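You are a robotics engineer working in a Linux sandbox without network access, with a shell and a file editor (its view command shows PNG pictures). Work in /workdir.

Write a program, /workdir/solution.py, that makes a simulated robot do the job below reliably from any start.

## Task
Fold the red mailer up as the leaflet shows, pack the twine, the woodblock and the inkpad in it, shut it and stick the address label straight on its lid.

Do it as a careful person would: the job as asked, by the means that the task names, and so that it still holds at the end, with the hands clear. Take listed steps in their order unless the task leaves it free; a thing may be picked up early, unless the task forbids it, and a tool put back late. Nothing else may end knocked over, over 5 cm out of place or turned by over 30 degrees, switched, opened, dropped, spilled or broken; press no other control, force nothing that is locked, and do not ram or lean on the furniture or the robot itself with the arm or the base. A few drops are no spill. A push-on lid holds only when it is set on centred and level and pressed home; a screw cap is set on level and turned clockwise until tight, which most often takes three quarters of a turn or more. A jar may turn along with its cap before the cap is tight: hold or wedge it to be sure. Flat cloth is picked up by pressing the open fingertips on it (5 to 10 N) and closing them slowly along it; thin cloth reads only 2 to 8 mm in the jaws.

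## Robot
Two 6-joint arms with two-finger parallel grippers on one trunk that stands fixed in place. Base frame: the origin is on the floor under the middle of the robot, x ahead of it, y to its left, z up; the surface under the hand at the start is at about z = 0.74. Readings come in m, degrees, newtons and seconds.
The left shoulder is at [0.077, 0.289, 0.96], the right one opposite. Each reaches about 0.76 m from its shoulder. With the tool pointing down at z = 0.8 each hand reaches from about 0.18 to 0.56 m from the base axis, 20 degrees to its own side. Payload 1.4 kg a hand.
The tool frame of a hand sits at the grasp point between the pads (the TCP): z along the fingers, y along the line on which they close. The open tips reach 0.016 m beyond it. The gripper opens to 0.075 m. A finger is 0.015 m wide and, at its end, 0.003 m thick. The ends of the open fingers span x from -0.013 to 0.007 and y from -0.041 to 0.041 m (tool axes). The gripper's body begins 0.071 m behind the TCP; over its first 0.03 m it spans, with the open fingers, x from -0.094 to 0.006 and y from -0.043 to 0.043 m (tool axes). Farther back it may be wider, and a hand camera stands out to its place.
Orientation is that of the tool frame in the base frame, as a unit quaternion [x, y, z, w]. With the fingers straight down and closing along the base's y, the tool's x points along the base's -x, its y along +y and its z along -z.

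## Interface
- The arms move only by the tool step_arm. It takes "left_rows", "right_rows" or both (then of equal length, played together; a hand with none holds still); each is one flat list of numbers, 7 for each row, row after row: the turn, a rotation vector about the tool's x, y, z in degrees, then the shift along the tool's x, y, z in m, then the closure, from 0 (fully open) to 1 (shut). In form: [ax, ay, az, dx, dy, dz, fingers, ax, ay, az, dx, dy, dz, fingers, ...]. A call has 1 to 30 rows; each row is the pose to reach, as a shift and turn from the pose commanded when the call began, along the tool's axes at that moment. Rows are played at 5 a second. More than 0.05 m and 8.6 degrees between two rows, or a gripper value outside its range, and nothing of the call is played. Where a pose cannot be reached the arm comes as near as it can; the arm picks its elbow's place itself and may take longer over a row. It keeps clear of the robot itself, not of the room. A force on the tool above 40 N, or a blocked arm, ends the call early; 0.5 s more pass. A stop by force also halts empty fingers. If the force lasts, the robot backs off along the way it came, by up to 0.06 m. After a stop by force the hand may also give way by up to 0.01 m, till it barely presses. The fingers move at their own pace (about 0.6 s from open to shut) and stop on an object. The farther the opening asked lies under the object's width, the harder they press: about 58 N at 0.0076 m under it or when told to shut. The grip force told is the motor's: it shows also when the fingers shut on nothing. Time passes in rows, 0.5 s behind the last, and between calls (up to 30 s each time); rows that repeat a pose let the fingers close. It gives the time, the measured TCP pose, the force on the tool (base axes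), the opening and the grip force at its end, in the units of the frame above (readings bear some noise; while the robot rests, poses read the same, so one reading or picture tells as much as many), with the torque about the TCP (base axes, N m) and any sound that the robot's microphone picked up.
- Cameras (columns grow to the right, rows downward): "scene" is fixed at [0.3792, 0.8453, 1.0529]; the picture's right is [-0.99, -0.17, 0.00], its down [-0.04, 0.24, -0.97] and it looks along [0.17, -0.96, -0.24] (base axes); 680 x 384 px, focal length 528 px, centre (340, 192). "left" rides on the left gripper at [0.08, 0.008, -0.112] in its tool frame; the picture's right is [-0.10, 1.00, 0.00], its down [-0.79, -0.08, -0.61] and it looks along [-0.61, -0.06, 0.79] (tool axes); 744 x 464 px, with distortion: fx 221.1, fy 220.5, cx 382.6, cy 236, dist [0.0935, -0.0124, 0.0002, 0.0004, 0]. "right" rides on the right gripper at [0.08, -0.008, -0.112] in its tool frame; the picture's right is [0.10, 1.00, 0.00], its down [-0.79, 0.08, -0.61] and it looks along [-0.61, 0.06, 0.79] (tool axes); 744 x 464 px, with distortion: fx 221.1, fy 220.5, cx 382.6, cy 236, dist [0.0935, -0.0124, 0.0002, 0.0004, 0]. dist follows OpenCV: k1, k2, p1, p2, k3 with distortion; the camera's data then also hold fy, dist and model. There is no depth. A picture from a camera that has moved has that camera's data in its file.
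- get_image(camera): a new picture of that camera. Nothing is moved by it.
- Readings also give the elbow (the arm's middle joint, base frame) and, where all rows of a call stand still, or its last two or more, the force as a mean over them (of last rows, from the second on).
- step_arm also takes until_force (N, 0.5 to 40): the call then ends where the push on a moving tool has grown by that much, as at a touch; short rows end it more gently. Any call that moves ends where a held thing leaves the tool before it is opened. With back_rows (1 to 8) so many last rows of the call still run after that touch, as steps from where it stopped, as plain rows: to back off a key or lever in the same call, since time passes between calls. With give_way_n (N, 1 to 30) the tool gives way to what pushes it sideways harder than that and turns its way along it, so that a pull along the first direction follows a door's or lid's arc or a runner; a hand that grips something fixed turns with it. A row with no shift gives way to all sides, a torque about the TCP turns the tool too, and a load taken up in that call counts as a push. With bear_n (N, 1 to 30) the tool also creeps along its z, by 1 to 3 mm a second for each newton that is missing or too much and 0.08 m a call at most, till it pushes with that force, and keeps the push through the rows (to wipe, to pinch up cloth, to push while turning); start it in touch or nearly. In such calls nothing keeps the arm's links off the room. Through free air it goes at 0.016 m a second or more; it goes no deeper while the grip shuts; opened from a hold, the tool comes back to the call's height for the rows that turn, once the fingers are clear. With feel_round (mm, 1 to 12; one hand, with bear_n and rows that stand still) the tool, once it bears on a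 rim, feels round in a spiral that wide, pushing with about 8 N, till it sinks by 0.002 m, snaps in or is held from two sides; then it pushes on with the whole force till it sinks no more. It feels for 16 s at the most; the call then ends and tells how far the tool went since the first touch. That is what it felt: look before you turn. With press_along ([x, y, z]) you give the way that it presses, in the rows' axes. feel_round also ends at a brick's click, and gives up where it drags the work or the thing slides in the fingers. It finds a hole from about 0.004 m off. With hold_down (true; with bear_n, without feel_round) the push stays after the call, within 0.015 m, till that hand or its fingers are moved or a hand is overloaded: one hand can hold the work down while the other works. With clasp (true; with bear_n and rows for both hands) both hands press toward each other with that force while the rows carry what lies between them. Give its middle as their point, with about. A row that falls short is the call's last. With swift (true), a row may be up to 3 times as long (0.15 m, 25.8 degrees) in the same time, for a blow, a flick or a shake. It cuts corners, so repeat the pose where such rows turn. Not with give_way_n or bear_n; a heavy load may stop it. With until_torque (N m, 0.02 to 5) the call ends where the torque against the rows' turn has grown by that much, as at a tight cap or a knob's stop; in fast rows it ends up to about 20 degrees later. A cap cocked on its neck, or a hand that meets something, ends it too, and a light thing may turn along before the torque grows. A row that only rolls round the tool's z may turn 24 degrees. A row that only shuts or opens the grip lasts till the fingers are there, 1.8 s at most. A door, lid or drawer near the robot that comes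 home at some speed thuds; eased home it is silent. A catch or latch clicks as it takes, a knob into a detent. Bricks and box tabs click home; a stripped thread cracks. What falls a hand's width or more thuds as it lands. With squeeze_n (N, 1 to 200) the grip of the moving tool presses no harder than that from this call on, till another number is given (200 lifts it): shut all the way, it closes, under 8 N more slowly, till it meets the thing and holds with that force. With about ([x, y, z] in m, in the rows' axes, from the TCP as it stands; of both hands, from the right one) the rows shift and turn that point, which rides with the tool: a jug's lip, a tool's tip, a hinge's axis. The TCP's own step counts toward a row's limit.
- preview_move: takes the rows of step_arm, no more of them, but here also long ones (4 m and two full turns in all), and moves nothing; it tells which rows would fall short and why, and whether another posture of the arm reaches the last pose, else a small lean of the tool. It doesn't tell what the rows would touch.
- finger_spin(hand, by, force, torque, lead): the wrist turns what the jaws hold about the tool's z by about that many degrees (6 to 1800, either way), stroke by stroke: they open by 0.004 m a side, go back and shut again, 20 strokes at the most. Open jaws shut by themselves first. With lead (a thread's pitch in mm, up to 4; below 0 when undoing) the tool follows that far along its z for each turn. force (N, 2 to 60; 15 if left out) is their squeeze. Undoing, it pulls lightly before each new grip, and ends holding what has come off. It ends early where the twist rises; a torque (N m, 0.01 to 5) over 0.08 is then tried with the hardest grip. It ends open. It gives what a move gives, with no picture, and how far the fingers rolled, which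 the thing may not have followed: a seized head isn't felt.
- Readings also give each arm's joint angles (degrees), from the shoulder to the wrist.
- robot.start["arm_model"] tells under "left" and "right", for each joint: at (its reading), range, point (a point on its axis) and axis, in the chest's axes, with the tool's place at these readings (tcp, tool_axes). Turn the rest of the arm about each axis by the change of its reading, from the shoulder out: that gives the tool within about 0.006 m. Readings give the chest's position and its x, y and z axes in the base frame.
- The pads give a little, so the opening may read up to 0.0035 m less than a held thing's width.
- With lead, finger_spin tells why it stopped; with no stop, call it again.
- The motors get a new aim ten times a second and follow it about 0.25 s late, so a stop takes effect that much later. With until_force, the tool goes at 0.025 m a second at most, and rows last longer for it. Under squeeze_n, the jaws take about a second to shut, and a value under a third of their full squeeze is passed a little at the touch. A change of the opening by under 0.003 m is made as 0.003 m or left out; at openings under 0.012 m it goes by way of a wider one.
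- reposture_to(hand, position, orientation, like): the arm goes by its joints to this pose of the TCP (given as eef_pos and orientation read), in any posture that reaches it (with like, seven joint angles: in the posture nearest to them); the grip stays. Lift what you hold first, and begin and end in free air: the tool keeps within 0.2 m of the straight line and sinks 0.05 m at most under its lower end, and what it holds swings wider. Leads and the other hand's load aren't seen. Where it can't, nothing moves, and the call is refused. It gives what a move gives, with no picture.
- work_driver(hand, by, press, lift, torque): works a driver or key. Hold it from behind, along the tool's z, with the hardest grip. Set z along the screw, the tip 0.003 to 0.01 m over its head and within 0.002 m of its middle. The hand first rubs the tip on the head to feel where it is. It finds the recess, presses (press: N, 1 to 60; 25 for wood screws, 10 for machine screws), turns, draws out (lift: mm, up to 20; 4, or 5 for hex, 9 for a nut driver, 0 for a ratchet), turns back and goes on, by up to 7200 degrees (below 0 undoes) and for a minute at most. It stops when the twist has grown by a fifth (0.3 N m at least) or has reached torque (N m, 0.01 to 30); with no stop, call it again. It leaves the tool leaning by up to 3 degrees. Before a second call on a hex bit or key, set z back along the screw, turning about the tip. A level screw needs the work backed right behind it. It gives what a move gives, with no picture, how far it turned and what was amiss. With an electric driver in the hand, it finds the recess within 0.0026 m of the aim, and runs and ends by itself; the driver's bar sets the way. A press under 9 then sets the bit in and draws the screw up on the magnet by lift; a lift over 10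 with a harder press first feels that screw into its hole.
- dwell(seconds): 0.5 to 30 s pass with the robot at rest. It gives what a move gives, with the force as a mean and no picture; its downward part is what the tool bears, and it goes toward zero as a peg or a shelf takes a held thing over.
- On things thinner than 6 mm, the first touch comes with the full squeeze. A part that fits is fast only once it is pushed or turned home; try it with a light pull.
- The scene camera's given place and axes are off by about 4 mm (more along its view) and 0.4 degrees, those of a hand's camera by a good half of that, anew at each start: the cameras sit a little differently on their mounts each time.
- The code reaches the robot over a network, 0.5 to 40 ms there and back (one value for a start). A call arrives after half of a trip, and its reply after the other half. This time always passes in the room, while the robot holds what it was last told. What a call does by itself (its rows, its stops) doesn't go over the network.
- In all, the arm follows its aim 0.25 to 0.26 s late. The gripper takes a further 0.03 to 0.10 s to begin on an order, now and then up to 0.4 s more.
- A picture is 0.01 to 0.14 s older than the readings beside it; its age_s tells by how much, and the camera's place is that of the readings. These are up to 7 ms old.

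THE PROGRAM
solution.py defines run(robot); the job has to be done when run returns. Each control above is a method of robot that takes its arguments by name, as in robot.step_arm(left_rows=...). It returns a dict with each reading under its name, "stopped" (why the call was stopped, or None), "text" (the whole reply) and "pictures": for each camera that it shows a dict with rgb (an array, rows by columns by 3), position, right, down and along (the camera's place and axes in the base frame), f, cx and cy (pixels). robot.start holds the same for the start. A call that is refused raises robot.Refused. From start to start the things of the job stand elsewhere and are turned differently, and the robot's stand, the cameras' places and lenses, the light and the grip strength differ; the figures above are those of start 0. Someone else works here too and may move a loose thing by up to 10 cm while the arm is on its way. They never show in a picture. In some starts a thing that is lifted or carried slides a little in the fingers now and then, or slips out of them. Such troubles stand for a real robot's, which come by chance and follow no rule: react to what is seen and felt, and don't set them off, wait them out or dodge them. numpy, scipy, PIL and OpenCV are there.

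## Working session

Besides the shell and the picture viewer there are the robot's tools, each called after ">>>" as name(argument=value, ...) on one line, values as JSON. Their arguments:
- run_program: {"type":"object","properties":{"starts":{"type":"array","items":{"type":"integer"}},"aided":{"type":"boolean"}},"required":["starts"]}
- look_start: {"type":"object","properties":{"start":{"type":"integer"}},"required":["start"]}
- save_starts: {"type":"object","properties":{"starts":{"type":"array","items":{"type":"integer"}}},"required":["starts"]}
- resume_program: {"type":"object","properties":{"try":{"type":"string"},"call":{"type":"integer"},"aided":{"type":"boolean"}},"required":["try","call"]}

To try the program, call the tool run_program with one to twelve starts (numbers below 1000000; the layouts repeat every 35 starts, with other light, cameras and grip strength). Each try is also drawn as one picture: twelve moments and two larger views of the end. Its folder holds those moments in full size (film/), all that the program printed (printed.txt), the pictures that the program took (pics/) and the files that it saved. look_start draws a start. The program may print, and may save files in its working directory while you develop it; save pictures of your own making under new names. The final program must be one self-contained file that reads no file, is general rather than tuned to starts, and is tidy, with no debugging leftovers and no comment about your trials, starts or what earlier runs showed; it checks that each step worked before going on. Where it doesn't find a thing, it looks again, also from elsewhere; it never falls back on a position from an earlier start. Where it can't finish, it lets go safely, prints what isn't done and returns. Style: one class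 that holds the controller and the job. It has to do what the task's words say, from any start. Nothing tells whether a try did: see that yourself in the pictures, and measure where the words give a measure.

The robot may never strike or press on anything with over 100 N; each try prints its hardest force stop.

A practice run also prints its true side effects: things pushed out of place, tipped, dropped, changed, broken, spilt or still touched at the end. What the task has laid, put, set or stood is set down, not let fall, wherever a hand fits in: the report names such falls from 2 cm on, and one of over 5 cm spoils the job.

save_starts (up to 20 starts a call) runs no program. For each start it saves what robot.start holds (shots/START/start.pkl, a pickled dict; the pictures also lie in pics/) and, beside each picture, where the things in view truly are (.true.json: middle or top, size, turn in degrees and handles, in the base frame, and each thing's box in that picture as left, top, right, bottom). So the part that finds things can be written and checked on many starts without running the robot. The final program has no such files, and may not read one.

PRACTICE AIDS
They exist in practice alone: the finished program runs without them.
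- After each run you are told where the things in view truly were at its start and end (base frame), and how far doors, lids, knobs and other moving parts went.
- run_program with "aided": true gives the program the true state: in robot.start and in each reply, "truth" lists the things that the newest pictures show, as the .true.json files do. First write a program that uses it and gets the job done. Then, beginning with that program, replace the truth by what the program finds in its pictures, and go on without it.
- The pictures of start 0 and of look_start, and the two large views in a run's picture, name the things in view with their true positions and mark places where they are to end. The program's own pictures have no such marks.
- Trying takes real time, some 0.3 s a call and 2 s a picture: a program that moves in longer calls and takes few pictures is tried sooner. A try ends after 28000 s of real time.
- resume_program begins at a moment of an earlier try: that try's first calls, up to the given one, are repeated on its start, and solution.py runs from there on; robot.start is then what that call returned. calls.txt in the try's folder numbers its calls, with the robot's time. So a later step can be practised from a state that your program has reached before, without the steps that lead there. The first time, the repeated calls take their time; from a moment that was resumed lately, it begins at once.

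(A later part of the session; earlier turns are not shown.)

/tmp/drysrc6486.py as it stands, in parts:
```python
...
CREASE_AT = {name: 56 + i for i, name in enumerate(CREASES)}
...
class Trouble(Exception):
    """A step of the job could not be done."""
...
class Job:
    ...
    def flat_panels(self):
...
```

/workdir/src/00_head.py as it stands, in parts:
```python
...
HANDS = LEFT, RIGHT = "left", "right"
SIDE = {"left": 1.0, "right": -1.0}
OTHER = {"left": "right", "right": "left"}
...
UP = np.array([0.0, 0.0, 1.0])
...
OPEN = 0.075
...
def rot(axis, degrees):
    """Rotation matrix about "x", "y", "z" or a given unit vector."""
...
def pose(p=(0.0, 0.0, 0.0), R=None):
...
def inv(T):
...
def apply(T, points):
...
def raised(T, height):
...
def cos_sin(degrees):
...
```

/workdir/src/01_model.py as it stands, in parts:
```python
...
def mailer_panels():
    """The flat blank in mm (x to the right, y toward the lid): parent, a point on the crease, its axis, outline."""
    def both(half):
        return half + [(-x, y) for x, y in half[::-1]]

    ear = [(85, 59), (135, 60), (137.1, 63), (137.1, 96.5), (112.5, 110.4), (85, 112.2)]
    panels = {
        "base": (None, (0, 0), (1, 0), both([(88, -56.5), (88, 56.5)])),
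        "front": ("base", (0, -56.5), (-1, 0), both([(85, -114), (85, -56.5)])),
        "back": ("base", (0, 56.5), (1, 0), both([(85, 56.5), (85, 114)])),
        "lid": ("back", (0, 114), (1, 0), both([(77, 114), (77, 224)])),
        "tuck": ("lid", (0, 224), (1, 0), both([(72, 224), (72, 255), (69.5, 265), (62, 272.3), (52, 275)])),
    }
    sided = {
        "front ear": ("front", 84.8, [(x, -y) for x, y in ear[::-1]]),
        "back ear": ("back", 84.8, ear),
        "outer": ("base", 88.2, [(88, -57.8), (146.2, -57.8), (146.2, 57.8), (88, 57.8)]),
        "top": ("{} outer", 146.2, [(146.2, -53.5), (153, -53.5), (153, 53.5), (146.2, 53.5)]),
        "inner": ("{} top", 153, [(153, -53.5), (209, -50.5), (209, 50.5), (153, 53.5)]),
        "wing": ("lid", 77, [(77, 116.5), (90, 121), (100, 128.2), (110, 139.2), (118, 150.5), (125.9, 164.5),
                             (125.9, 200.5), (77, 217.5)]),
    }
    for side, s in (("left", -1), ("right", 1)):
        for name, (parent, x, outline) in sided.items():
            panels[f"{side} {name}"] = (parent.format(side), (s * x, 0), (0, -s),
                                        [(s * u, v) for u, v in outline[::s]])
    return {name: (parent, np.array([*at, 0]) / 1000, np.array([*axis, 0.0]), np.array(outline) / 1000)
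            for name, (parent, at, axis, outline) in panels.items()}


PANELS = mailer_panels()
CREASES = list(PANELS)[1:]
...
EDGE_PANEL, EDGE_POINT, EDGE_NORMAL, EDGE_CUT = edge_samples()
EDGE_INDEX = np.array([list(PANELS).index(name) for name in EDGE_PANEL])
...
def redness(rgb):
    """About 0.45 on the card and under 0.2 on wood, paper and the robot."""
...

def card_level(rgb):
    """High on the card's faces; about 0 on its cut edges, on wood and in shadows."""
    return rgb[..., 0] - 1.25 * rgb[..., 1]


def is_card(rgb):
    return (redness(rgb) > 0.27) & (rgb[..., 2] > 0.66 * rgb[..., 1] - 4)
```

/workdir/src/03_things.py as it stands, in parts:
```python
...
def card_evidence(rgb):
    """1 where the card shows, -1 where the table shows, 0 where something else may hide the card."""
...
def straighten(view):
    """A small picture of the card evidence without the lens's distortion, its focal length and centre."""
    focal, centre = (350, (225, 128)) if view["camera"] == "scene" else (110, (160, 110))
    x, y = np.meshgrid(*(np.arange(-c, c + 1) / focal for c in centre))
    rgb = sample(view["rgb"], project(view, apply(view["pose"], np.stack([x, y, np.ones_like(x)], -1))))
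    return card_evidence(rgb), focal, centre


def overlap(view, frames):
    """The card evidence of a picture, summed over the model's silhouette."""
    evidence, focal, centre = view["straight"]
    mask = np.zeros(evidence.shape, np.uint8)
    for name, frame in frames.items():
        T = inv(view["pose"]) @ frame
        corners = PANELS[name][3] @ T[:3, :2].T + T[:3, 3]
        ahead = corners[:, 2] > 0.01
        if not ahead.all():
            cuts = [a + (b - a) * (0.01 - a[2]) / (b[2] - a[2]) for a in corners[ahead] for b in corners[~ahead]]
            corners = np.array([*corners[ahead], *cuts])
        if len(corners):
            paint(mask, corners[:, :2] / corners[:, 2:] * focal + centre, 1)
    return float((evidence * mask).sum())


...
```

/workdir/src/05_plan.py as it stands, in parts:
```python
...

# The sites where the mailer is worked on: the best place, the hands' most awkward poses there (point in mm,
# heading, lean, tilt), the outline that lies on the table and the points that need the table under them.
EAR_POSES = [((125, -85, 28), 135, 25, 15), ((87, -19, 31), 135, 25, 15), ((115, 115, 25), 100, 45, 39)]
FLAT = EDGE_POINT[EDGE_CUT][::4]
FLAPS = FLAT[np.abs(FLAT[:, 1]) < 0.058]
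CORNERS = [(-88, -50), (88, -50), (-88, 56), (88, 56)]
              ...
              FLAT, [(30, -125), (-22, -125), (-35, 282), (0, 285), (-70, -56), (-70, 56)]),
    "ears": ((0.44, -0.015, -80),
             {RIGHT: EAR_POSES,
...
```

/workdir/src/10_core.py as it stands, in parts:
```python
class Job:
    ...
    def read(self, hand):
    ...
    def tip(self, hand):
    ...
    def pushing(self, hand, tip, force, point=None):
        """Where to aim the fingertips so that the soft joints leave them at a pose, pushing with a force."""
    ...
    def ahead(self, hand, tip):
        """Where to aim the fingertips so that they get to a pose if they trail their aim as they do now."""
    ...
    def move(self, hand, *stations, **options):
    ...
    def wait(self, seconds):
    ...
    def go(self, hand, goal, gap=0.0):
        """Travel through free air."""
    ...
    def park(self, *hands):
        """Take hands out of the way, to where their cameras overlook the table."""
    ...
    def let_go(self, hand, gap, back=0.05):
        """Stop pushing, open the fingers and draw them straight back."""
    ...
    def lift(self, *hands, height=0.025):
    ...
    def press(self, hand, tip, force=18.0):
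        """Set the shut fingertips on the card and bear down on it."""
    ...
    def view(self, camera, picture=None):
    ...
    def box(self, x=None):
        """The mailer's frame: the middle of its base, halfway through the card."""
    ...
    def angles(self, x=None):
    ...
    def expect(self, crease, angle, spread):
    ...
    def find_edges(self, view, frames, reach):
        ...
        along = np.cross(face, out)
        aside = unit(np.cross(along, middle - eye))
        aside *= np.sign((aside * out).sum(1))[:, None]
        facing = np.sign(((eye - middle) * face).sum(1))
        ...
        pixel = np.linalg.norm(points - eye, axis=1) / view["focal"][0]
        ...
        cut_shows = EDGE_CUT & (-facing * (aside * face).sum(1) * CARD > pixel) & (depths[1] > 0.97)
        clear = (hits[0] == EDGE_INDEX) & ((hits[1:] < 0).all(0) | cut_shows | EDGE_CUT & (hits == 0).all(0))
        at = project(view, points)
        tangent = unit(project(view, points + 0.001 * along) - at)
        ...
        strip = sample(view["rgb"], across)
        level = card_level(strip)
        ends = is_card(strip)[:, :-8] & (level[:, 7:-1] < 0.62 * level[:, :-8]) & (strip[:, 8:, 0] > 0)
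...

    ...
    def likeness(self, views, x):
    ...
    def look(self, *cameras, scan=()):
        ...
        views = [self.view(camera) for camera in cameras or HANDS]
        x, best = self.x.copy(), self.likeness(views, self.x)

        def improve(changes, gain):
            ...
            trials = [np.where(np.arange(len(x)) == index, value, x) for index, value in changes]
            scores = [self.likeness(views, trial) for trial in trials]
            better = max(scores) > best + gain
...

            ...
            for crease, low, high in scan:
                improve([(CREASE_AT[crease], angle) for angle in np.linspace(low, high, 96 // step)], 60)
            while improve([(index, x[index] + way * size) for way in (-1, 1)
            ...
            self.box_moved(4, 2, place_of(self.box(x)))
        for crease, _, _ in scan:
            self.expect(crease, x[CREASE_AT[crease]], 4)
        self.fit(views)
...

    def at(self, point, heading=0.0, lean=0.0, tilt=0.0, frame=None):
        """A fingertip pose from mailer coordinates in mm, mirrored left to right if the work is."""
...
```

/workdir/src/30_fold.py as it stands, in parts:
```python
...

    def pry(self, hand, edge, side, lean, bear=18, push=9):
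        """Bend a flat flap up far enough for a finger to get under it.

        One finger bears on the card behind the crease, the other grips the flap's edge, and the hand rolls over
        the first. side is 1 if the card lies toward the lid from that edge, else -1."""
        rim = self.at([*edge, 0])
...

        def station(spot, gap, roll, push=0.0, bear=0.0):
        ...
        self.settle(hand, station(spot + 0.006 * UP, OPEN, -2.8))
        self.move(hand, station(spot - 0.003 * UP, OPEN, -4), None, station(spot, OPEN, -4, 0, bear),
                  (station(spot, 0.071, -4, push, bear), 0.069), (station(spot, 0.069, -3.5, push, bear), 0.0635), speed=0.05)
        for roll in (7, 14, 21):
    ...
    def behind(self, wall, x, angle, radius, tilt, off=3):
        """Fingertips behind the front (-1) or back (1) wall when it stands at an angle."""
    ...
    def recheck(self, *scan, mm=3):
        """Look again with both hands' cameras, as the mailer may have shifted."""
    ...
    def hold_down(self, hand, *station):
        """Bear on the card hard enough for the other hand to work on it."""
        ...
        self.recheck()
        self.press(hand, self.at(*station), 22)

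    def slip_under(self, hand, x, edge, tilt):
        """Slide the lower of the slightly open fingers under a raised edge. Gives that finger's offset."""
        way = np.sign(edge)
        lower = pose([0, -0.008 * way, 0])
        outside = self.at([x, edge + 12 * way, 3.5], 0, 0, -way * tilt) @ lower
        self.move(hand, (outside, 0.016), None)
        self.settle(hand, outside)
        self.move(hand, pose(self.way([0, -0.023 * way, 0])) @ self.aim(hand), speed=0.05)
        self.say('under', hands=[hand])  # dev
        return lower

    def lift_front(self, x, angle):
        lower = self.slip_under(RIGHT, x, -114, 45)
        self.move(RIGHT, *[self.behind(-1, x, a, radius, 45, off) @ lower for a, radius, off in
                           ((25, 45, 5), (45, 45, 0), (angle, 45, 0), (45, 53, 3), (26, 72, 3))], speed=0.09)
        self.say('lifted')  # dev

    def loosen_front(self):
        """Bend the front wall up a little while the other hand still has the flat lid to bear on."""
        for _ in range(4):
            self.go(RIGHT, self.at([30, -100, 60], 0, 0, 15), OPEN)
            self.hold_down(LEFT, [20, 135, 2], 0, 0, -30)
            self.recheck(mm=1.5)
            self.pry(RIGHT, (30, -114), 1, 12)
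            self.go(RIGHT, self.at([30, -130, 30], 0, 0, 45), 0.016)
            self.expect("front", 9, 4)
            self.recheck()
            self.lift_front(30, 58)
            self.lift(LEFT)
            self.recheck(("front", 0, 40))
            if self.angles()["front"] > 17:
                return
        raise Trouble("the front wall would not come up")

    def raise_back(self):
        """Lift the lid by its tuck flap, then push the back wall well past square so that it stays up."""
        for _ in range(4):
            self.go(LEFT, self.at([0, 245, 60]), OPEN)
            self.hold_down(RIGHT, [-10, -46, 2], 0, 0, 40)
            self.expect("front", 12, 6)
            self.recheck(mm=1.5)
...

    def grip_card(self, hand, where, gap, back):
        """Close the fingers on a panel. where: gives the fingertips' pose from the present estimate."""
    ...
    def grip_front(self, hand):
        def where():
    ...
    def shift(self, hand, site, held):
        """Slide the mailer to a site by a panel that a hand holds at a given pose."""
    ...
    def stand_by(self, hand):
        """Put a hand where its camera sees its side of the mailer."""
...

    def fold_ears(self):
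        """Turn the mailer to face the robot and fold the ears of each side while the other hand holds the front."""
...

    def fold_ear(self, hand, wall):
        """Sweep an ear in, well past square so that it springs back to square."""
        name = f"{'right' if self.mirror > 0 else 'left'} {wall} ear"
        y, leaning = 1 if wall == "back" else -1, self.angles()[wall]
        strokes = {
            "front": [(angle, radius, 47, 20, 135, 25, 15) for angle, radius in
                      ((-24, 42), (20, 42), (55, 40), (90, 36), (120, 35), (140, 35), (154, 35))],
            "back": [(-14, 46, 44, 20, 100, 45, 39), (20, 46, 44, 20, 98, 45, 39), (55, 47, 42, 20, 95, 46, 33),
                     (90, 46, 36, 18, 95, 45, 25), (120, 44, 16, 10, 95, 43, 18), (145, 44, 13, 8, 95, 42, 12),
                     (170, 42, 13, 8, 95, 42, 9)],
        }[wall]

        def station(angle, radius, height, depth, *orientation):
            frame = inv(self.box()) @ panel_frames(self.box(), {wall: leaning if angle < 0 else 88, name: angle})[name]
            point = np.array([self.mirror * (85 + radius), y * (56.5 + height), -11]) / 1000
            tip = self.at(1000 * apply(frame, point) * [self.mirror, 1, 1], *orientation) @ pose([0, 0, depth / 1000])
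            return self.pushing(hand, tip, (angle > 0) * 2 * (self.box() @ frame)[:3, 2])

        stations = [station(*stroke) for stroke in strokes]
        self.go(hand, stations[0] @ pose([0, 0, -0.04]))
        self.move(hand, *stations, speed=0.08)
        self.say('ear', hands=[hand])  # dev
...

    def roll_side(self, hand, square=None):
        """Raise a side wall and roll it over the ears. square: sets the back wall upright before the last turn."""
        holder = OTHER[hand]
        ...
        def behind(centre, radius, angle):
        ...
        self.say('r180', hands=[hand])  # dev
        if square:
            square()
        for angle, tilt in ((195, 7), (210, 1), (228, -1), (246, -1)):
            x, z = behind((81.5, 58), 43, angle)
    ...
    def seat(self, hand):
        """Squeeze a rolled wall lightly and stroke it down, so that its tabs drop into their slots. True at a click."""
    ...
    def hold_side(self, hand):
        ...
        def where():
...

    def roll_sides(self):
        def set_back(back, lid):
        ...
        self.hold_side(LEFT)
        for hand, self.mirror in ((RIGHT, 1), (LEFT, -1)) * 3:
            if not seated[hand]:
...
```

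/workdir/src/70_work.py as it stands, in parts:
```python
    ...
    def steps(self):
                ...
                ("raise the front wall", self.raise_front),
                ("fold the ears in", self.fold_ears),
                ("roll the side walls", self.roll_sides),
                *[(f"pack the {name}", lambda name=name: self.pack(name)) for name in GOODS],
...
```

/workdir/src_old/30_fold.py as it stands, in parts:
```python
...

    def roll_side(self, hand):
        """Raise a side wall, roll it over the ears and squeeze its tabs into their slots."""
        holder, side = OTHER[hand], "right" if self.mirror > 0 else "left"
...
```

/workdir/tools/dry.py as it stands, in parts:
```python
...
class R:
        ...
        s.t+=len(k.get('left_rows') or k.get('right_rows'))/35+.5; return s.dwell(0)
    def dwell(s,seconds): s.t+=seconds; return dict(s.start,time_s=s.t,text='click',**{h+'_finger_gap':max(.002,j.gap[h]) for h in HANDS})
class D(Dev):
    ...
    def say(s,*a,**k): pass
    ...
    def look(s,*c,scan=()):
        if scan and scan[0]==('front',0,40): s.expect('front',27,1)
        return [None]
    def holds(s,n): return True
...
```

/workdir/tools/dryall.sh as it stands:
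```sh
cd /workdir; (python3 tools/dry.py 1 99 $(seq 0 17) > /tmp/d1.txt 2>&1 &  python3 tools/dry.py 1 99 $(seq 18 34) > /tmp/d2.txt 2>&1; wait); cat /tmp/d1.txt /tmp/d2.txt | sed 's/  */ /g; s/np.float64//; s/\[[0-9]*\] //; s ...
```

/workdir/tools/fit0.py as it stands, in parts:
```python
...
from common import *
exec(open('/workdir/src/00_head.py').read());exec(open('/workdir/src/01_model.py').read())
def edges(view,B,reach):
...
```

```bash
cd /workdir && python3 - <<'EOF'
s=open('src/03_things.py').read()
s=s.replace("    return card_evidence(rgb), focal, centre\n","""    outside = is_card(rgb) * ((redness(rgb) - 0.475) * 10).clip(-0.5, 0.5)
    return (card_evidence(rgb) - outside.clip(0), card_evidence(rgb) + outside.clip(None, 0)), focal, centre
""")
s=s.replace('"""A small picture of the card evidence without the lens\'s distortion, its focal length and centre."""','"""Evidence for the card\'s inner and its deeper red outer face, in small pictures without the lens\'s distortion,\n    with their focal length and centre."""')
s=s.replace("mask = np.zeros(evidence.shape, np.uint8)\n    for name, frame in frames.items():\n        T = inv(view[\"pose\"]) @ frame\n        corners = PANELS[name][3] @ T[:3, :2].T + T[:3, 3]\n",
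"""mask = np.zeros(evidence[0].shape, np.uint8)
    seen = {name: inv(view["pose"]) @ frame for name, frame in frames.items()}
    faces = [(PANELS[name][3] @ T[:3, :2].T + T[:3, 3], T[:3, 2] @ T[:3, 3] > 0) for name, T in seen.items()]
    for corners, outside in sorted(faces, key=lambda face: (face[1], -np.linalg.norm(face[0].mean(0)))):
""")
s=s.replace("* focal + centre, 1)\n    return float((evidence * mask).sum())","* focal + centre, 1 + int(outside))\n    return float(evidence[0][mask == 1].sum() + evidence[1][mask == 2].sum())")
open('src/03_things.py','w').write(s)

s=open('src/01_model.py').read()
a=s.index("def card_level");b=s.index("def is_card")
s=s[:a]+s[b:]
open('src/01_model.py','w').write(s)

s=open('src/10_core.py').read()
s=s.replace('''        clear = (hits[0] == EDGE_INDEX) & ((hits[1:] < 0).all(0) | cut_shows | EDGE_CUT & (hits == 0).all(0))
''','''        inner_faces = np.array([apply(inv(frame), eye)[2] > 0 for frame in frames.values()] + [False])
        deeper = (facing < 0) & inner_faces[hits[2]]
        clear = (hits[0] == EDGE_INDEX) & ((hits[1:] < 0).all(0) | cut_shows | deeper | EDGE_CUT & (hits == 0).all(0))
''')
s=s.replace("level = card_level(strip)","level = strip[..., 0] - np.where(deeper, 2.4, 1.25)[:, None] * strip[..., 1]")
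s=s.replace('''        x, best = self.x.copy(), self.likeness(views, self.x)
''','''        steady = [view for view in views if view["slack"].max() < 0.7]
        x, best = self.x.copy(), self.likeness(steady, self.x)
''').replace("[self.likeness(views, trial)","[self.likeness(steady, trial)").replace("96 // step)], 60)","96 // step)], 25)")
s=s.replace('''        for crease, _, _ in scan:
            self.expect(''','''        for crease in set(CREASES) - set(self.flat_panels()):
            self.cov[CREASE_AT[crease], CREASE_AT[crease]] += 1 if abs(self.angles()[crease]) < 5 else 9
        for crease, _, _ in scan:
            self.expect(''')
open('src/10_core.py','w').write(s)

s=open('src/30_fold.py').read()
s=s.replace("def pry(self, hand, edge, side, lean, bear=18, push=9):","def pry(self, hand, edge, side, lean, dip, bear=18, push=9):")
s=s.replace("the first. side is 1 if the card lies toward the lid from that edge, else -1.","the first. side is 1 if the card lies toward the lid from that edge, else -1; by dip degrees the second finger\n        is rolled down onto the table.")
s=s.replace("""OPEN, -4), None, station(spot, OPEN, -4, 0, bear),
                  (station(spot, 0.071, -4, push, bear), 0.069), (station(spot, 0.069, -3.5, push, bear), 0.0635), speed=0.05)""","""OPEN, -dip), None, station(spot, OPEN, -dip, 0, bear),
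                  (station(spot, 0.071, -dip, 3, bear), 0.069), (station(spot, 0.069, -dip, 6, bear), 0.0635), None,
                  station(spot, 0.069, 0.5 - dip, push, bear), speed=0.05)""")
a=s.index("    def slip_under");b=s.index("    def grip_card")
s=s[:a]+'''    def slip_under(self, hand, x, edge, tilt):
        """Slide the lower of the open fingers along the table under a raised edge. Gives that finger's offset."""
        way = np.sign(edge)
        lower = pose([0, -0.014 * way, 0])
        outside, inside = (self.at([x, edge + far * way, 1], 0, 0, -way * tilt) @ lower for far in (14, -11))
        self.move(hand, (raised(outside, 0.005), 0.028), self.pushing(hand, outside, -1.5 * UP), None,
                  self.pushing(hand, inside, self.way([0, -2.5 * way, -1.5])), speed=0.05)
        self.say('under', hands=[hand])  # dev
        return lower

    def loosen_front(self):
        """Bend the front wall up a little while the other hand still has the flat lid to bear on."""
        for dip in (4.5, 5.5, 4, 6.5, 5):
            self.go(RIGHT, self.at([30, -100, 60], 0, 0, 15), OPEN)
            self.hold_down(LEFT, [20, 135, 2], 0, 0, -30)
            self.pry(RIGHT, (30, -114), 1, 12, dip)
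            self.lift(LEFT)
            self.go(RIGHT, self.at([30, -135, 30], 0, 0, 45), 0.028)
            self.recheck(("front", 0, 25))
            if self.angles()["front"] > 6.5:
                return
        raise Trouble("the front wall would not come up")

    def overfold(self, hand, name, x, hold, away):
        """Push a wall that is partly up far past square, so that it springs back to square.

        The other hand bears on the card at the station hold, and withdraws to away once the push points down."""
        holder, wall, most = OTHER[hand], 1 if name == "back" else -1, 162
        for attempt in range(4):
            if attempt:
                self.hold_down(holder, *hold)
            self.move(hand, (self.at([x, 104 * wall, 12], 0, 0, -44 * wall), 0), self.at([x, 84 * wall, 15], 0, 0, -44 * wall),
                      *[self.behind(wall, x, *station) for station in ((85, 45, 40), (110, 47, 34), (125, 47, 30))],
                      self.pushing(hand, self.behind(wall, x, 138, 47, 28), self.way([0, -7 * wall, -9])), speed=0.09)
            self.move(holder, raised(self.tip(holder), 0.012), *[self.at(*station) for station in away], speed=0.12)
            self.move(hand, self.pushing(hand, self.behind(wall, x, most, 46, 20), self.way([0, -4 * wall, -14])), speed=0.04)
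            self.move(hand, self.ahead(hand, self.behind(wall, x, most, 46, 20)))
            self.wait(3)
            self.say('held', hands=[hand])  # dev
            self.move(hand, *[self.behind(wall, x, *station) for station in ((135, 47, 25), (105, 50, 32), (55, 75, 40))],
                      speed=0.1)
            self.expect(name, 88, 4)
            for side in HANDS:
                self.expect(f"{side} {name} ear", -10, 4)
            self.recheck((name, 5, 100), mm=5)
            if self.angles()[name] > 86.5:
                return
            most = min(most + 1.7 * (90 - self.angles()[name]) * (self.angles()[name] > 70), 174)
        if self.angles()[name] < 80:
            raise Trouble(f"the {name} wall would not stay up")

    def raise_back(self):
        """Lift the lid by its tuck flap, and the back wall with it."""
        hold = [-10, -46, 2], 0, 0, 40
        for dip in (4.5, 5.5, 4, 6.5, 5):
            self.go(LEFT, self.at([0, 245, 60]), OPEN)
            self.hold_down(RIGHT, *hold)
            if self.angles()["tuck"] < 12:
                self.pry(LEFT, (-35, 275), -1, 0, dip)
            self.go(LEFT, self.at([0, 286, 36], 0, 0, -48), 0.028)
            self.recheck(("tuck", 0, 30))
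            if self.angles()["tuck"] > 6:
                lower = self.slip_under(LEFT, 0, 274, 48)
                self.move(LEFT, self.behind(1, 0, 10, 201, 48) @ lower, self.behind(1, 0, 22, 199, 48) @ lower, speed=0.1)
                self.move(LEFT, (self.behind(1, 0, 23, 199, 48), 0), None, None, speed=0.04)
                self.say('grip', hands=[LEFT])  # dev
                if self.now["left_finger_gap"] > 0.001:
                    break
            self.lift(RIGHT)
        else:
            raise Trouble("the lid would not come up")
        radius = np.linalg.norm(1000 * apply(inv(self.box()), self.tip(LEFT)[:3, 3]) - [0, 56.5, 0])
        self.move(LEFT, *[self.pushing(LEFT, self.behind(1, 0, angle, radius, tilt) @ pose(R=rot("y", (45 - angle) / 3.5)),
                                       self.way([0, *4 * cos_sin(angle)]))
                          for angle, tilt in ((45, 40), (65, 28), (85, 18), (100, 10))], speed=0.1)
        self.wait(2)
        self.say('up')  # dev
        self.move(LEFT, self.tip(LEFT), (None, 0.04), None, self.behind(1, 0, 70, radius, 30),
                  self.behind(1, 0, 45, radius + 40, 40), speed=0.12)
        for crease, angle in (("back", 46), ("lid", 1), ("tuck", 0)):
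            self.expect(crease, angle, 3)
        self.recheck(("back", 10, 65))
        self.move(LEFT, (self.behind(1, 0, max(self.angles()["back"] - 20, 4), 225, 45), 0))
        self.overfold(LEFT, "back", 0, hold, [([0, -75, 18], 0, 0, 44), ([22, -140, 20], 0, 0, 44)])

    def raise_front(self):
        hold = [-70, 5, 2], 0, 15, 0
        for _ in range(3):
            self.go(RIGHT, self.at([22, -130, 30], 0, 0, 45), 0.028)
            self.hold_down(LEFT, *hold)
            lower = self.slip_under(RIGHT, 22, -114, 45)
            self.move(RIGHT, *[self.pushing(RIGHT, self.behind(-1, 22, angle, 43, 45, 2) @ lower,
                                            self.way([0, *(2 + angle / 16) * cos_sin(90 - angle)]))
                               for angle in (22, 45, 60, 75)], None, None, speed=0.07)
            self.say('lifted', hands=[RIGHT])  # dev
            self.move(RIGHT, self.behind(-1, 22, 45, 53, 45) @ lower, self.at([22, -128, 20], 0, 0, 45) @ lower,
                      (self.at([22, -128, 14], 0, 0, 44), 0), speed=0.1)
            self.recheck(("front", 0, 60))
            if self.angles()["front"] > 24:
                return self.overfold(RIGHT, "front", 22, hold, [([-85, -10, 70], 0, 15, 0)])
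            self.lift(LEFT)
        raise Trouble("no finger would go under the front wall")

'''+s[b:]
s=s.replace('''        self.press(hand, self.at(*station), 22)
''','''        self.press(hand, self.at(*station), 22)
        self.recheck(mm=1.5)
''')
a=s.index("    def fold_ears");b=s.index("    def roll_side(")
s=s[:a]+'''    def fold_ear(self, hand, wall):
        """Sweep an ear in, far past square so that it springs back to square."""
        name, way = f"{hand} {wall} ear", 1 if wall == "back" else -1
        for further in (0, 3, 6, 6):
            stations = [self.pushing(hand, self.at([x, y + way * further * (angle > 150), z], *turn),
                                     self.way([*-cos_sin(way * (90 - angle)), 0]) * (1 + angle / 80))
                        for angle, (x, y, z), *turn in EAR_STROKES[wall]]
            self.go(hand, stations[0])
            self.move(hand, *stations, speed=0.07)
            self.wait(2)
            self.say('ear', hands=[hand])  # dev
            self.move(hand, *stations[-2:1:-1], stations[2] @ pose([0, 0, -0.04]), speed=0.12)
            self.expect(name, 90, 8)
            self.stand_by(hand)
            self.recheck((name, -10, 120), mm=4)
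            if self.angles()[name] > 84:
                return
        if self.angles()[name] < 70:
            raise Trouble(f"the {name} would not stay in")

'''+s[b:]
s=s.replace('''    def roll_side(self, hand, square=None):
        """Raise a side wall and roll it over the ears. square: sets the back wall upright before the last turn."""''','''    def roll_side(self, hand):
        """Raise a side wall and roll it over the ears."""''').replace("        if square:\n            square()\n","")
a=s.index("    def roll_sides")
s=s[:a]+'''    def fold_side(self, hand, hold):
        """Fold the ears of one side and roll its wall over them. hold: the other hand's station, mirrored likewise."""
        holder, self.mirror = OTHER[hand], -SIDE[hand]
        self.park(hand)
        self.shift(holder, hand, raised(self.at(*hold), 0.002))
        self.move(holder, self.pushing(holder, self.at(*hold), -9 * UP), None)
        self.stand_by(hand)
        self.recheck(mm=6)
        for wall in ("back", "front"):
            self.fold_ear(hand, wall)
        self.roll_side(hand)
        seated = self.seat(hand)
        self.hold_side(hand)
        self.say('holding', hands=[hand])  # dev
        if not 0.006 < self.now[f"{hand}_finger_gap"] < 0.0095:
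            raise Trouble(f"the {hand} wall would not roll in")
        return seated

    def fold_right(self):
        self.park(RIGHT)
        self.grip_front(LEFT)
        self.seated = {RIGHT: self.fold_side(RIGHT, ([-50, -56.5, 23], 0, 27))}

    def fold_left(self):
        self.let_go(LEFT, 0.03)
        seated = self.seated
        seated[LEFT] = self.fold_side(LEFT, ([-85, 0, 22], 90, 30))
'''+s[s.index("        for hand, self.mirror in ((RIGHT, 1), (LEFT, -1)) * 3"):]
open('src/30_fold.py','w').write(s)

s=open('src/70_work.py').read()
s=s.replace('''("fold the ears in", self.fold_ears),
                ("roll the side walls", self.roll_sides),''','''("fold the right side", self.fold_right),
                ("fold the left side", self.fold_left),''')
open('src/70_work.py','w').write(s)

s=open('src/05_plan.py').read()
a=s.index("EAR_POSES =");b=s.index("FLAT =")
s=s[:a]+s[b:]
s=s.replace("# The sites where",'''# How the right hand sweeps an ear in: the ear's angle, the fingertips' place (mm), heading, lean and tilt.
EAR_STROKES = {
    "back": [(-30, (123, 86, 32), 102, 23, 54), (20, (123, 51, 29), 92, 31, 53), (50, (112, 34, 23), 87, 36, 53),
             (85, (92, 23, 22), 84, 39, 52), (115, (72, 25, 20), 84, 39, 52), (140, (58, 34, 19), 82, 41, 52),
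             (162, (51, 46, 19), 79, 45, 52)],
    "front": [(-30, (122, -84, 32), 122, 37, 21), (20, (123, -45, 32), 122, 37, 21), (50, (112, -28, 32), 122, 37, 21),
              (85, (92, -20, 32), 122, 37, 21), (115, (73, -20, 32), 128, 35, 20), (140, (59, -24, 31), 136, 32, 17),
              (162, (51, -34, 31), 142, 30, 16)],
}

# The sites where''')
a=s.index('    "ears": (');b=s.index('    "lid": (')
s=s[:a]+'''    RIGHT: ((0.44, 0.0, -80), {RIGHT: SIDE_POSES, LEFT: [((-50, -56, 23), 0, 27, 0)]}, FLAPS, CORNERS),
    LEFT: ((0.44, -0.04, -100),
           {RIGHT: [((85, 0, 6), 90, 30, 0)],
            LEFT: [((-x, y, z), 180 - heading, lean, -tilt) for (x, y, z), heading, lean, tilt in SIDE_POSES]},
           FLAPS.clip(None, 0.09), CORNERS),
'''+s[b:]
s=s.replace("FLAT = EDGE","SIDE_POSES = [((228, -25, 8), 90, 10, 45)] + [stroke[k][1:] for stroke in EAR_STROKES.values() for k in (0, 2, 6)]\nFLAT = EDGE")
open('src/05_plan.py','w').write(s)
s=open('tools/dry.py').read()
s=s.replace("        if scan and scan[0]==('front',0,40): s.expect('front',27,1)\n","        for c in scan:\n            if c in (('front',0,25),('tuck',0,30),('front',0,60)): s.expect(c[0],{25:10,30:10,60:38}[c[2]],1)\n")
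s=s.replace("max(.002,j.gap[h])","max(.008,j.gap[h])")
open('tools/dry.py','w').write(s)
EOF
V=1 python3 tools/dry.py 1 6 25 18 2>&1 | sed 's/  */ /g'
```

```text
## layout 25
[8] site [430 0 6] 0.023
[8] site [430 90 -80] 0.018
[8] site [440 -40 -100] 0.025
[8] site [440 -30 -100] 0.017
[11] aside twine [330 370] room 0.055 ease 0.059 120 0 90
[27] aside woodblock [550 280] room 0.051 ease 0.009 0 0 -90
== done 1 lay the blank ready cpu 7 sim 68
== done 2 loosen the front wall cpu 0 sim 88
 CLOSE[122] l {'lid': -30, 'tuck': -30, 'left wing': -13, 'right wing': -18} m40 overfold<raise_back<<m
 CLOSE[132] l {'lid': -18, 'tuck': -19, 'right wing': -18} m50 overfold<raise_back<<m
== done 3 raise the back wall cpu 1 sim 134
 CLOSE[152] r {'arm': -13} m35 overfold<raise_front<<
 CLOSE[153] r {'arm': -13} m35 overfold<raise_front<<
 CLOSE[157] r {'arm': -1} m38 overfold<raise_front<<
== done 4 raise the front wall cpu 4 sim 159
 CLOSE[167] l {'lid': -30, 'tuck': -23, 'left wing': -32} m48 shift<fold_side<fold_r
== done 5 fold the right side cpu 2 sim 220
[274] seated {'right': True, 'left': True}
== done 6 fold the left side cpu 2 sim 282
## layout 18
[7] site [420 -30 6] 0.023
[7] site [440 15 -80] 0.024
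[7] site [440 -40 -100] 0.025
[7] site [440 -30 -100] 0.017
[10] aside twine [480 300] room 0.054 ease 0.027 100 0 -60
[31] aside woodblock [325 290] room 0.053 ease 0.075 0 0 -60
== done 1 lay the blank ready cpu 5 sim 63
== done 2 loosen the front wall cpu 0 sim 83
 CLOSE[116] l {'lid': -30, 'tuck': -30, 'left wing': -13, 'right wing': -18} m43 overfold<raise_back<<m
 CLOSE[127] l {'lid': -18, 'tuck': -19, 'right wing': -18} m51 overfold<raise_back<<m
== done 3 raise the back wall cpu 1 sim 128
 CLOSE[147] r {'arm': -13} m43 overfold<raise_front<<
 CLOSE[148] r {'arm': -13} m43 overfold<raise_front<<
 CLOSE[151] r {'arm': -2} m40 overfold<raise_front<<
== done 4 raise the front wall cpu 4 sim 153
 CLOSE[161] l {'lid': -30, 'tuck': -27, 'left wing': -21} m48 shift<fold_side<fold_r
== done 5 fold the right side cpu 2 sim 213
[268] seated {'right': True, 'left': True}
== done 6 fold the left side cpu 2 sim 275
```

```bash
cd /workdir && ls && wc -l src/* && cat build.py && cat tools/dry.py | head -150
```

```text
L
build.py
exp
last.sh
pics
runs
shots
solution.py
src
src_old
start0
tools
view
   162 src/00_head.py
   157 src/01_model.py
    31 src/02_state.py
   166 src/03_things.py
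    45 src/04_table.py
    44 src/05_plan.py
   365 src/10_core.py
    75 src/20_survey.py
   140 src/25_goods.py
   133 src/27_site.py
   299 src/30_fold.py
   202 src/50_shut.py
    34 src/70_work.py
    90 src/80_dev.py
     3 src/90_main.py
  1946 total
#!/usr/bin/env python3
"""build.py exp/x.py [checkpoint.pkl ...]  -> dev solution.py ;  build.py final -> final solution.py"""
import sys,glob,pickle,base64,os,zlib
final=sys.argv[1]=='final'
fs=[f for f in sorted(glob.glob('/workdir/src/*.py')) if not os.path.basename(f).startswith('8' if final else '9')]
s=''.join(open(f).read() for f in fs)
if final: s=''.join(l for l in s.splitlines(True) if not l.rstrip().endswith('# dev'))
else:
    cks=[pickle.load(open(f,'rb')) for f in sys.argv[2:]]
    s+='\nSAVED=%r\n'%base64.b64encode(zlib.compress(pickle.dumps(cks)))+open(sys.argv[1]).read()
    for f,(t,_) in zip(sys.argv[2:],cks):
        L=[l.split() for l in open(os.path.dirname(f)+'/calls.txt')]
        print('resume',os.path.dirname(f),[l[0] for l in L if len(l)>3 and l[3]=='dwell' and abs(float(l[1])-t)<.16])
compile(s,'s','exec'); open('/workdir/solution.py','w').write(s)
"""Kinematic dry run of the chain on saved layouts: dry.py first_stage last_stage layouts..."""
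import sys,pickle,numpy as np,glob,os,traceback,time,re
sys.path.insert(0,'/workdir'); from tools.lay import layout
src=''.join(open(f).read() for f in sorted(glob.glob('/workdir/src/*.py')) if os.path.basename(f)[0]!='9'); open('/tmp/drysrc%d.py'%os.getpid(),'w').write(src)
exec(compile(src,'/tmp/drysrc%d.py'%os.getpid(),'exec'),globals()); sys.stdout=_out; cv2.setNumThreads(1)
ALL=pickle.load(open('/tmp/all.pkl','rb')); V=os.environ.get('V')
REC=[];i=0
class R:
    def __init__(s,n): s.start=pickle.load(open(f'/workdir/shots/{n}/start.pkl','rb')); s.t=0
    def step_arm(s,**k):
        s.t+=len(k.get('left_rows') or k.get('right_rows'))/35+.5; return s.dwell(0)
    def dwell(s,seconds): s.t+=seconds; return dict(s.start,time_s=s.t,text='click',**{h+'_finger_gap':max(.008,j.gap[h]) for h in HANDS})
class D(Dev):
    def read(s,h): return s.cmd[h] if hasattr(s,'cmd') else Job.read(s,h)
    def say(s,*a,**k): pass
    seen=save=say
    def note(s,*a):
        if V or a[0]=='REACH' or a[0]=='site' and float(a[2])<.012 or a[0]=='label plan' and a[1][0]<.012: Dev.note(s,*a)
        elif a[0]=='aside': print(a[1][0]+('' if float(a[3].split()[1])>.04 else '(room%s)'%a[3].split()[1])+('' if float(a[3].split()[3])>.004 else '-drag'))
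    def view(s,*a): return None
    def look(s,*c,scan=()):
        for c in scan:
            if c in (('front',0,25),('tuck',0,30),('front',0,60)): s.expect(c[0],{25:10,30:10,60:38}[c[2]],1)
        return [None]
    def holds(s,n): return True
    def pushing(s,h,tip,*a):
        T=Job.pushing(s,h,tip,*a); m=s.margin(h,T)
        if m<3: print('   PUSHMARGIN %.0f'%m,h,arm_angles(h,s.as_read(h,T))[0],where())
        return tip
    def put_down(s,n,tip,h): Dev.put_down(s,n,tip,h); s.things[n][:2]=tip[:2,3]
    def play(s,paths,speed=.24,**k):
        if os.environ.get('REC') and not any(f.name in('go','carry') for f in traceback.extract_stack()):
          for h,st in paths.items():
            for x in st:
                x=x[0] if isinstance(x,tuple) else x
                if x is not None: REC.append((i,h,where(),inv(s.box())@x))
        if V:
          for h,st in paths.items():
            rows=s.rows_to(h,st,speed); B=np.array([arm_balls(h,s.real(h,T),g) for T,g in rows]); B=B[:,B[0,:,3]>.0135]
            near={n:round(1000*g.min()) for n,g in s.gaps(h,B).items() if g.min()<(-.006 if n in PANELS else .002)}
            m=min(arm_angles(h,T)[1] for T,g in rows)
            if near or m<6: print('   CLOSE[%.0f]'%s.now['time_s'],h[0],near,'m%.0f'%m,where())
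        return Job.play(s,paths,speed,**k)
def find_thing(v,name,c,half,level=0):
    if name=='stuck label': return 1,place_of(j.label_spot(j.box()))
    return (0 if half<.02 else 1),j.things[name].copy()
a,b=map(int,sys.argv[1:3])
for n in map(int,sys.argv[3:]):
    print('## layout',n); j=D(R(n)); T=layout(n); pl=lambda k:np.array([*T[k]['centre'][:2],T[k]['yaw']])
    j.things={k:pl(k) for k in GOODS}|{'label':pl('address label')}; j.box_moved(1,1,pl('red mailer'))
    feeder = placed(j.things["label"], TABLE + 0.0375) @ pose([0, 0.031, 0]); j.blocks["feeder"] = feeder, np.array([0.06, 0.072, 0.038])
    known = (blank_gap(j.box(), MAP) < 0.02) | (np.linalg.norm(MAP - feeder[:3, 3], axis=-1) < 0.15)
    for k in GOODS: known |= np.linalg.norm(MAP[..., :2] - j.things[k][:2], axis=-1) < 0.05
    x=j.x; j.x=ALL[n][1]; views=[Job.view(j,c,p) for c,p in j.robot.start['pictures'].items()]; j.x=x
    j.map=map_table(views,np.array([j.box()[:2, 3], *(j.things[k][:2] for k in GOODS)]), known); j.park(*HANDS)
    if os.environ.get('REC'):
        j.sites={k:np.array(v[0]) for k,v in SITES.items()}; j.box_moved(1,1,j.sites['walls'])
        j.things.update(twine=np.array([.585,.335,0]),inkpad=np.array([.5,.32,0]),woodblock=np.array([.6,.26,0]))
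    try:
        for i,(name,step) in enumerate(j.steps()):
            if a<=i<=b:
                t0=time.time(); step()
                if V: print('== done',i,name,'cpu %.0f sim %.0f'%(time.time()-t0,j.robot.t))
    except Exception as e: print('EXC',name,repr(e),[f'{f.name}: {f.line[:80 if V else 0]}' for f in traceback.extract_tb(e.__traceback__)[1:] if f.name not in ('move','play','rows_to','<dictcomp>')][-3:])
if REC: pickle.dump(REC,open('/tmp/rec.pkl','wb'))
```

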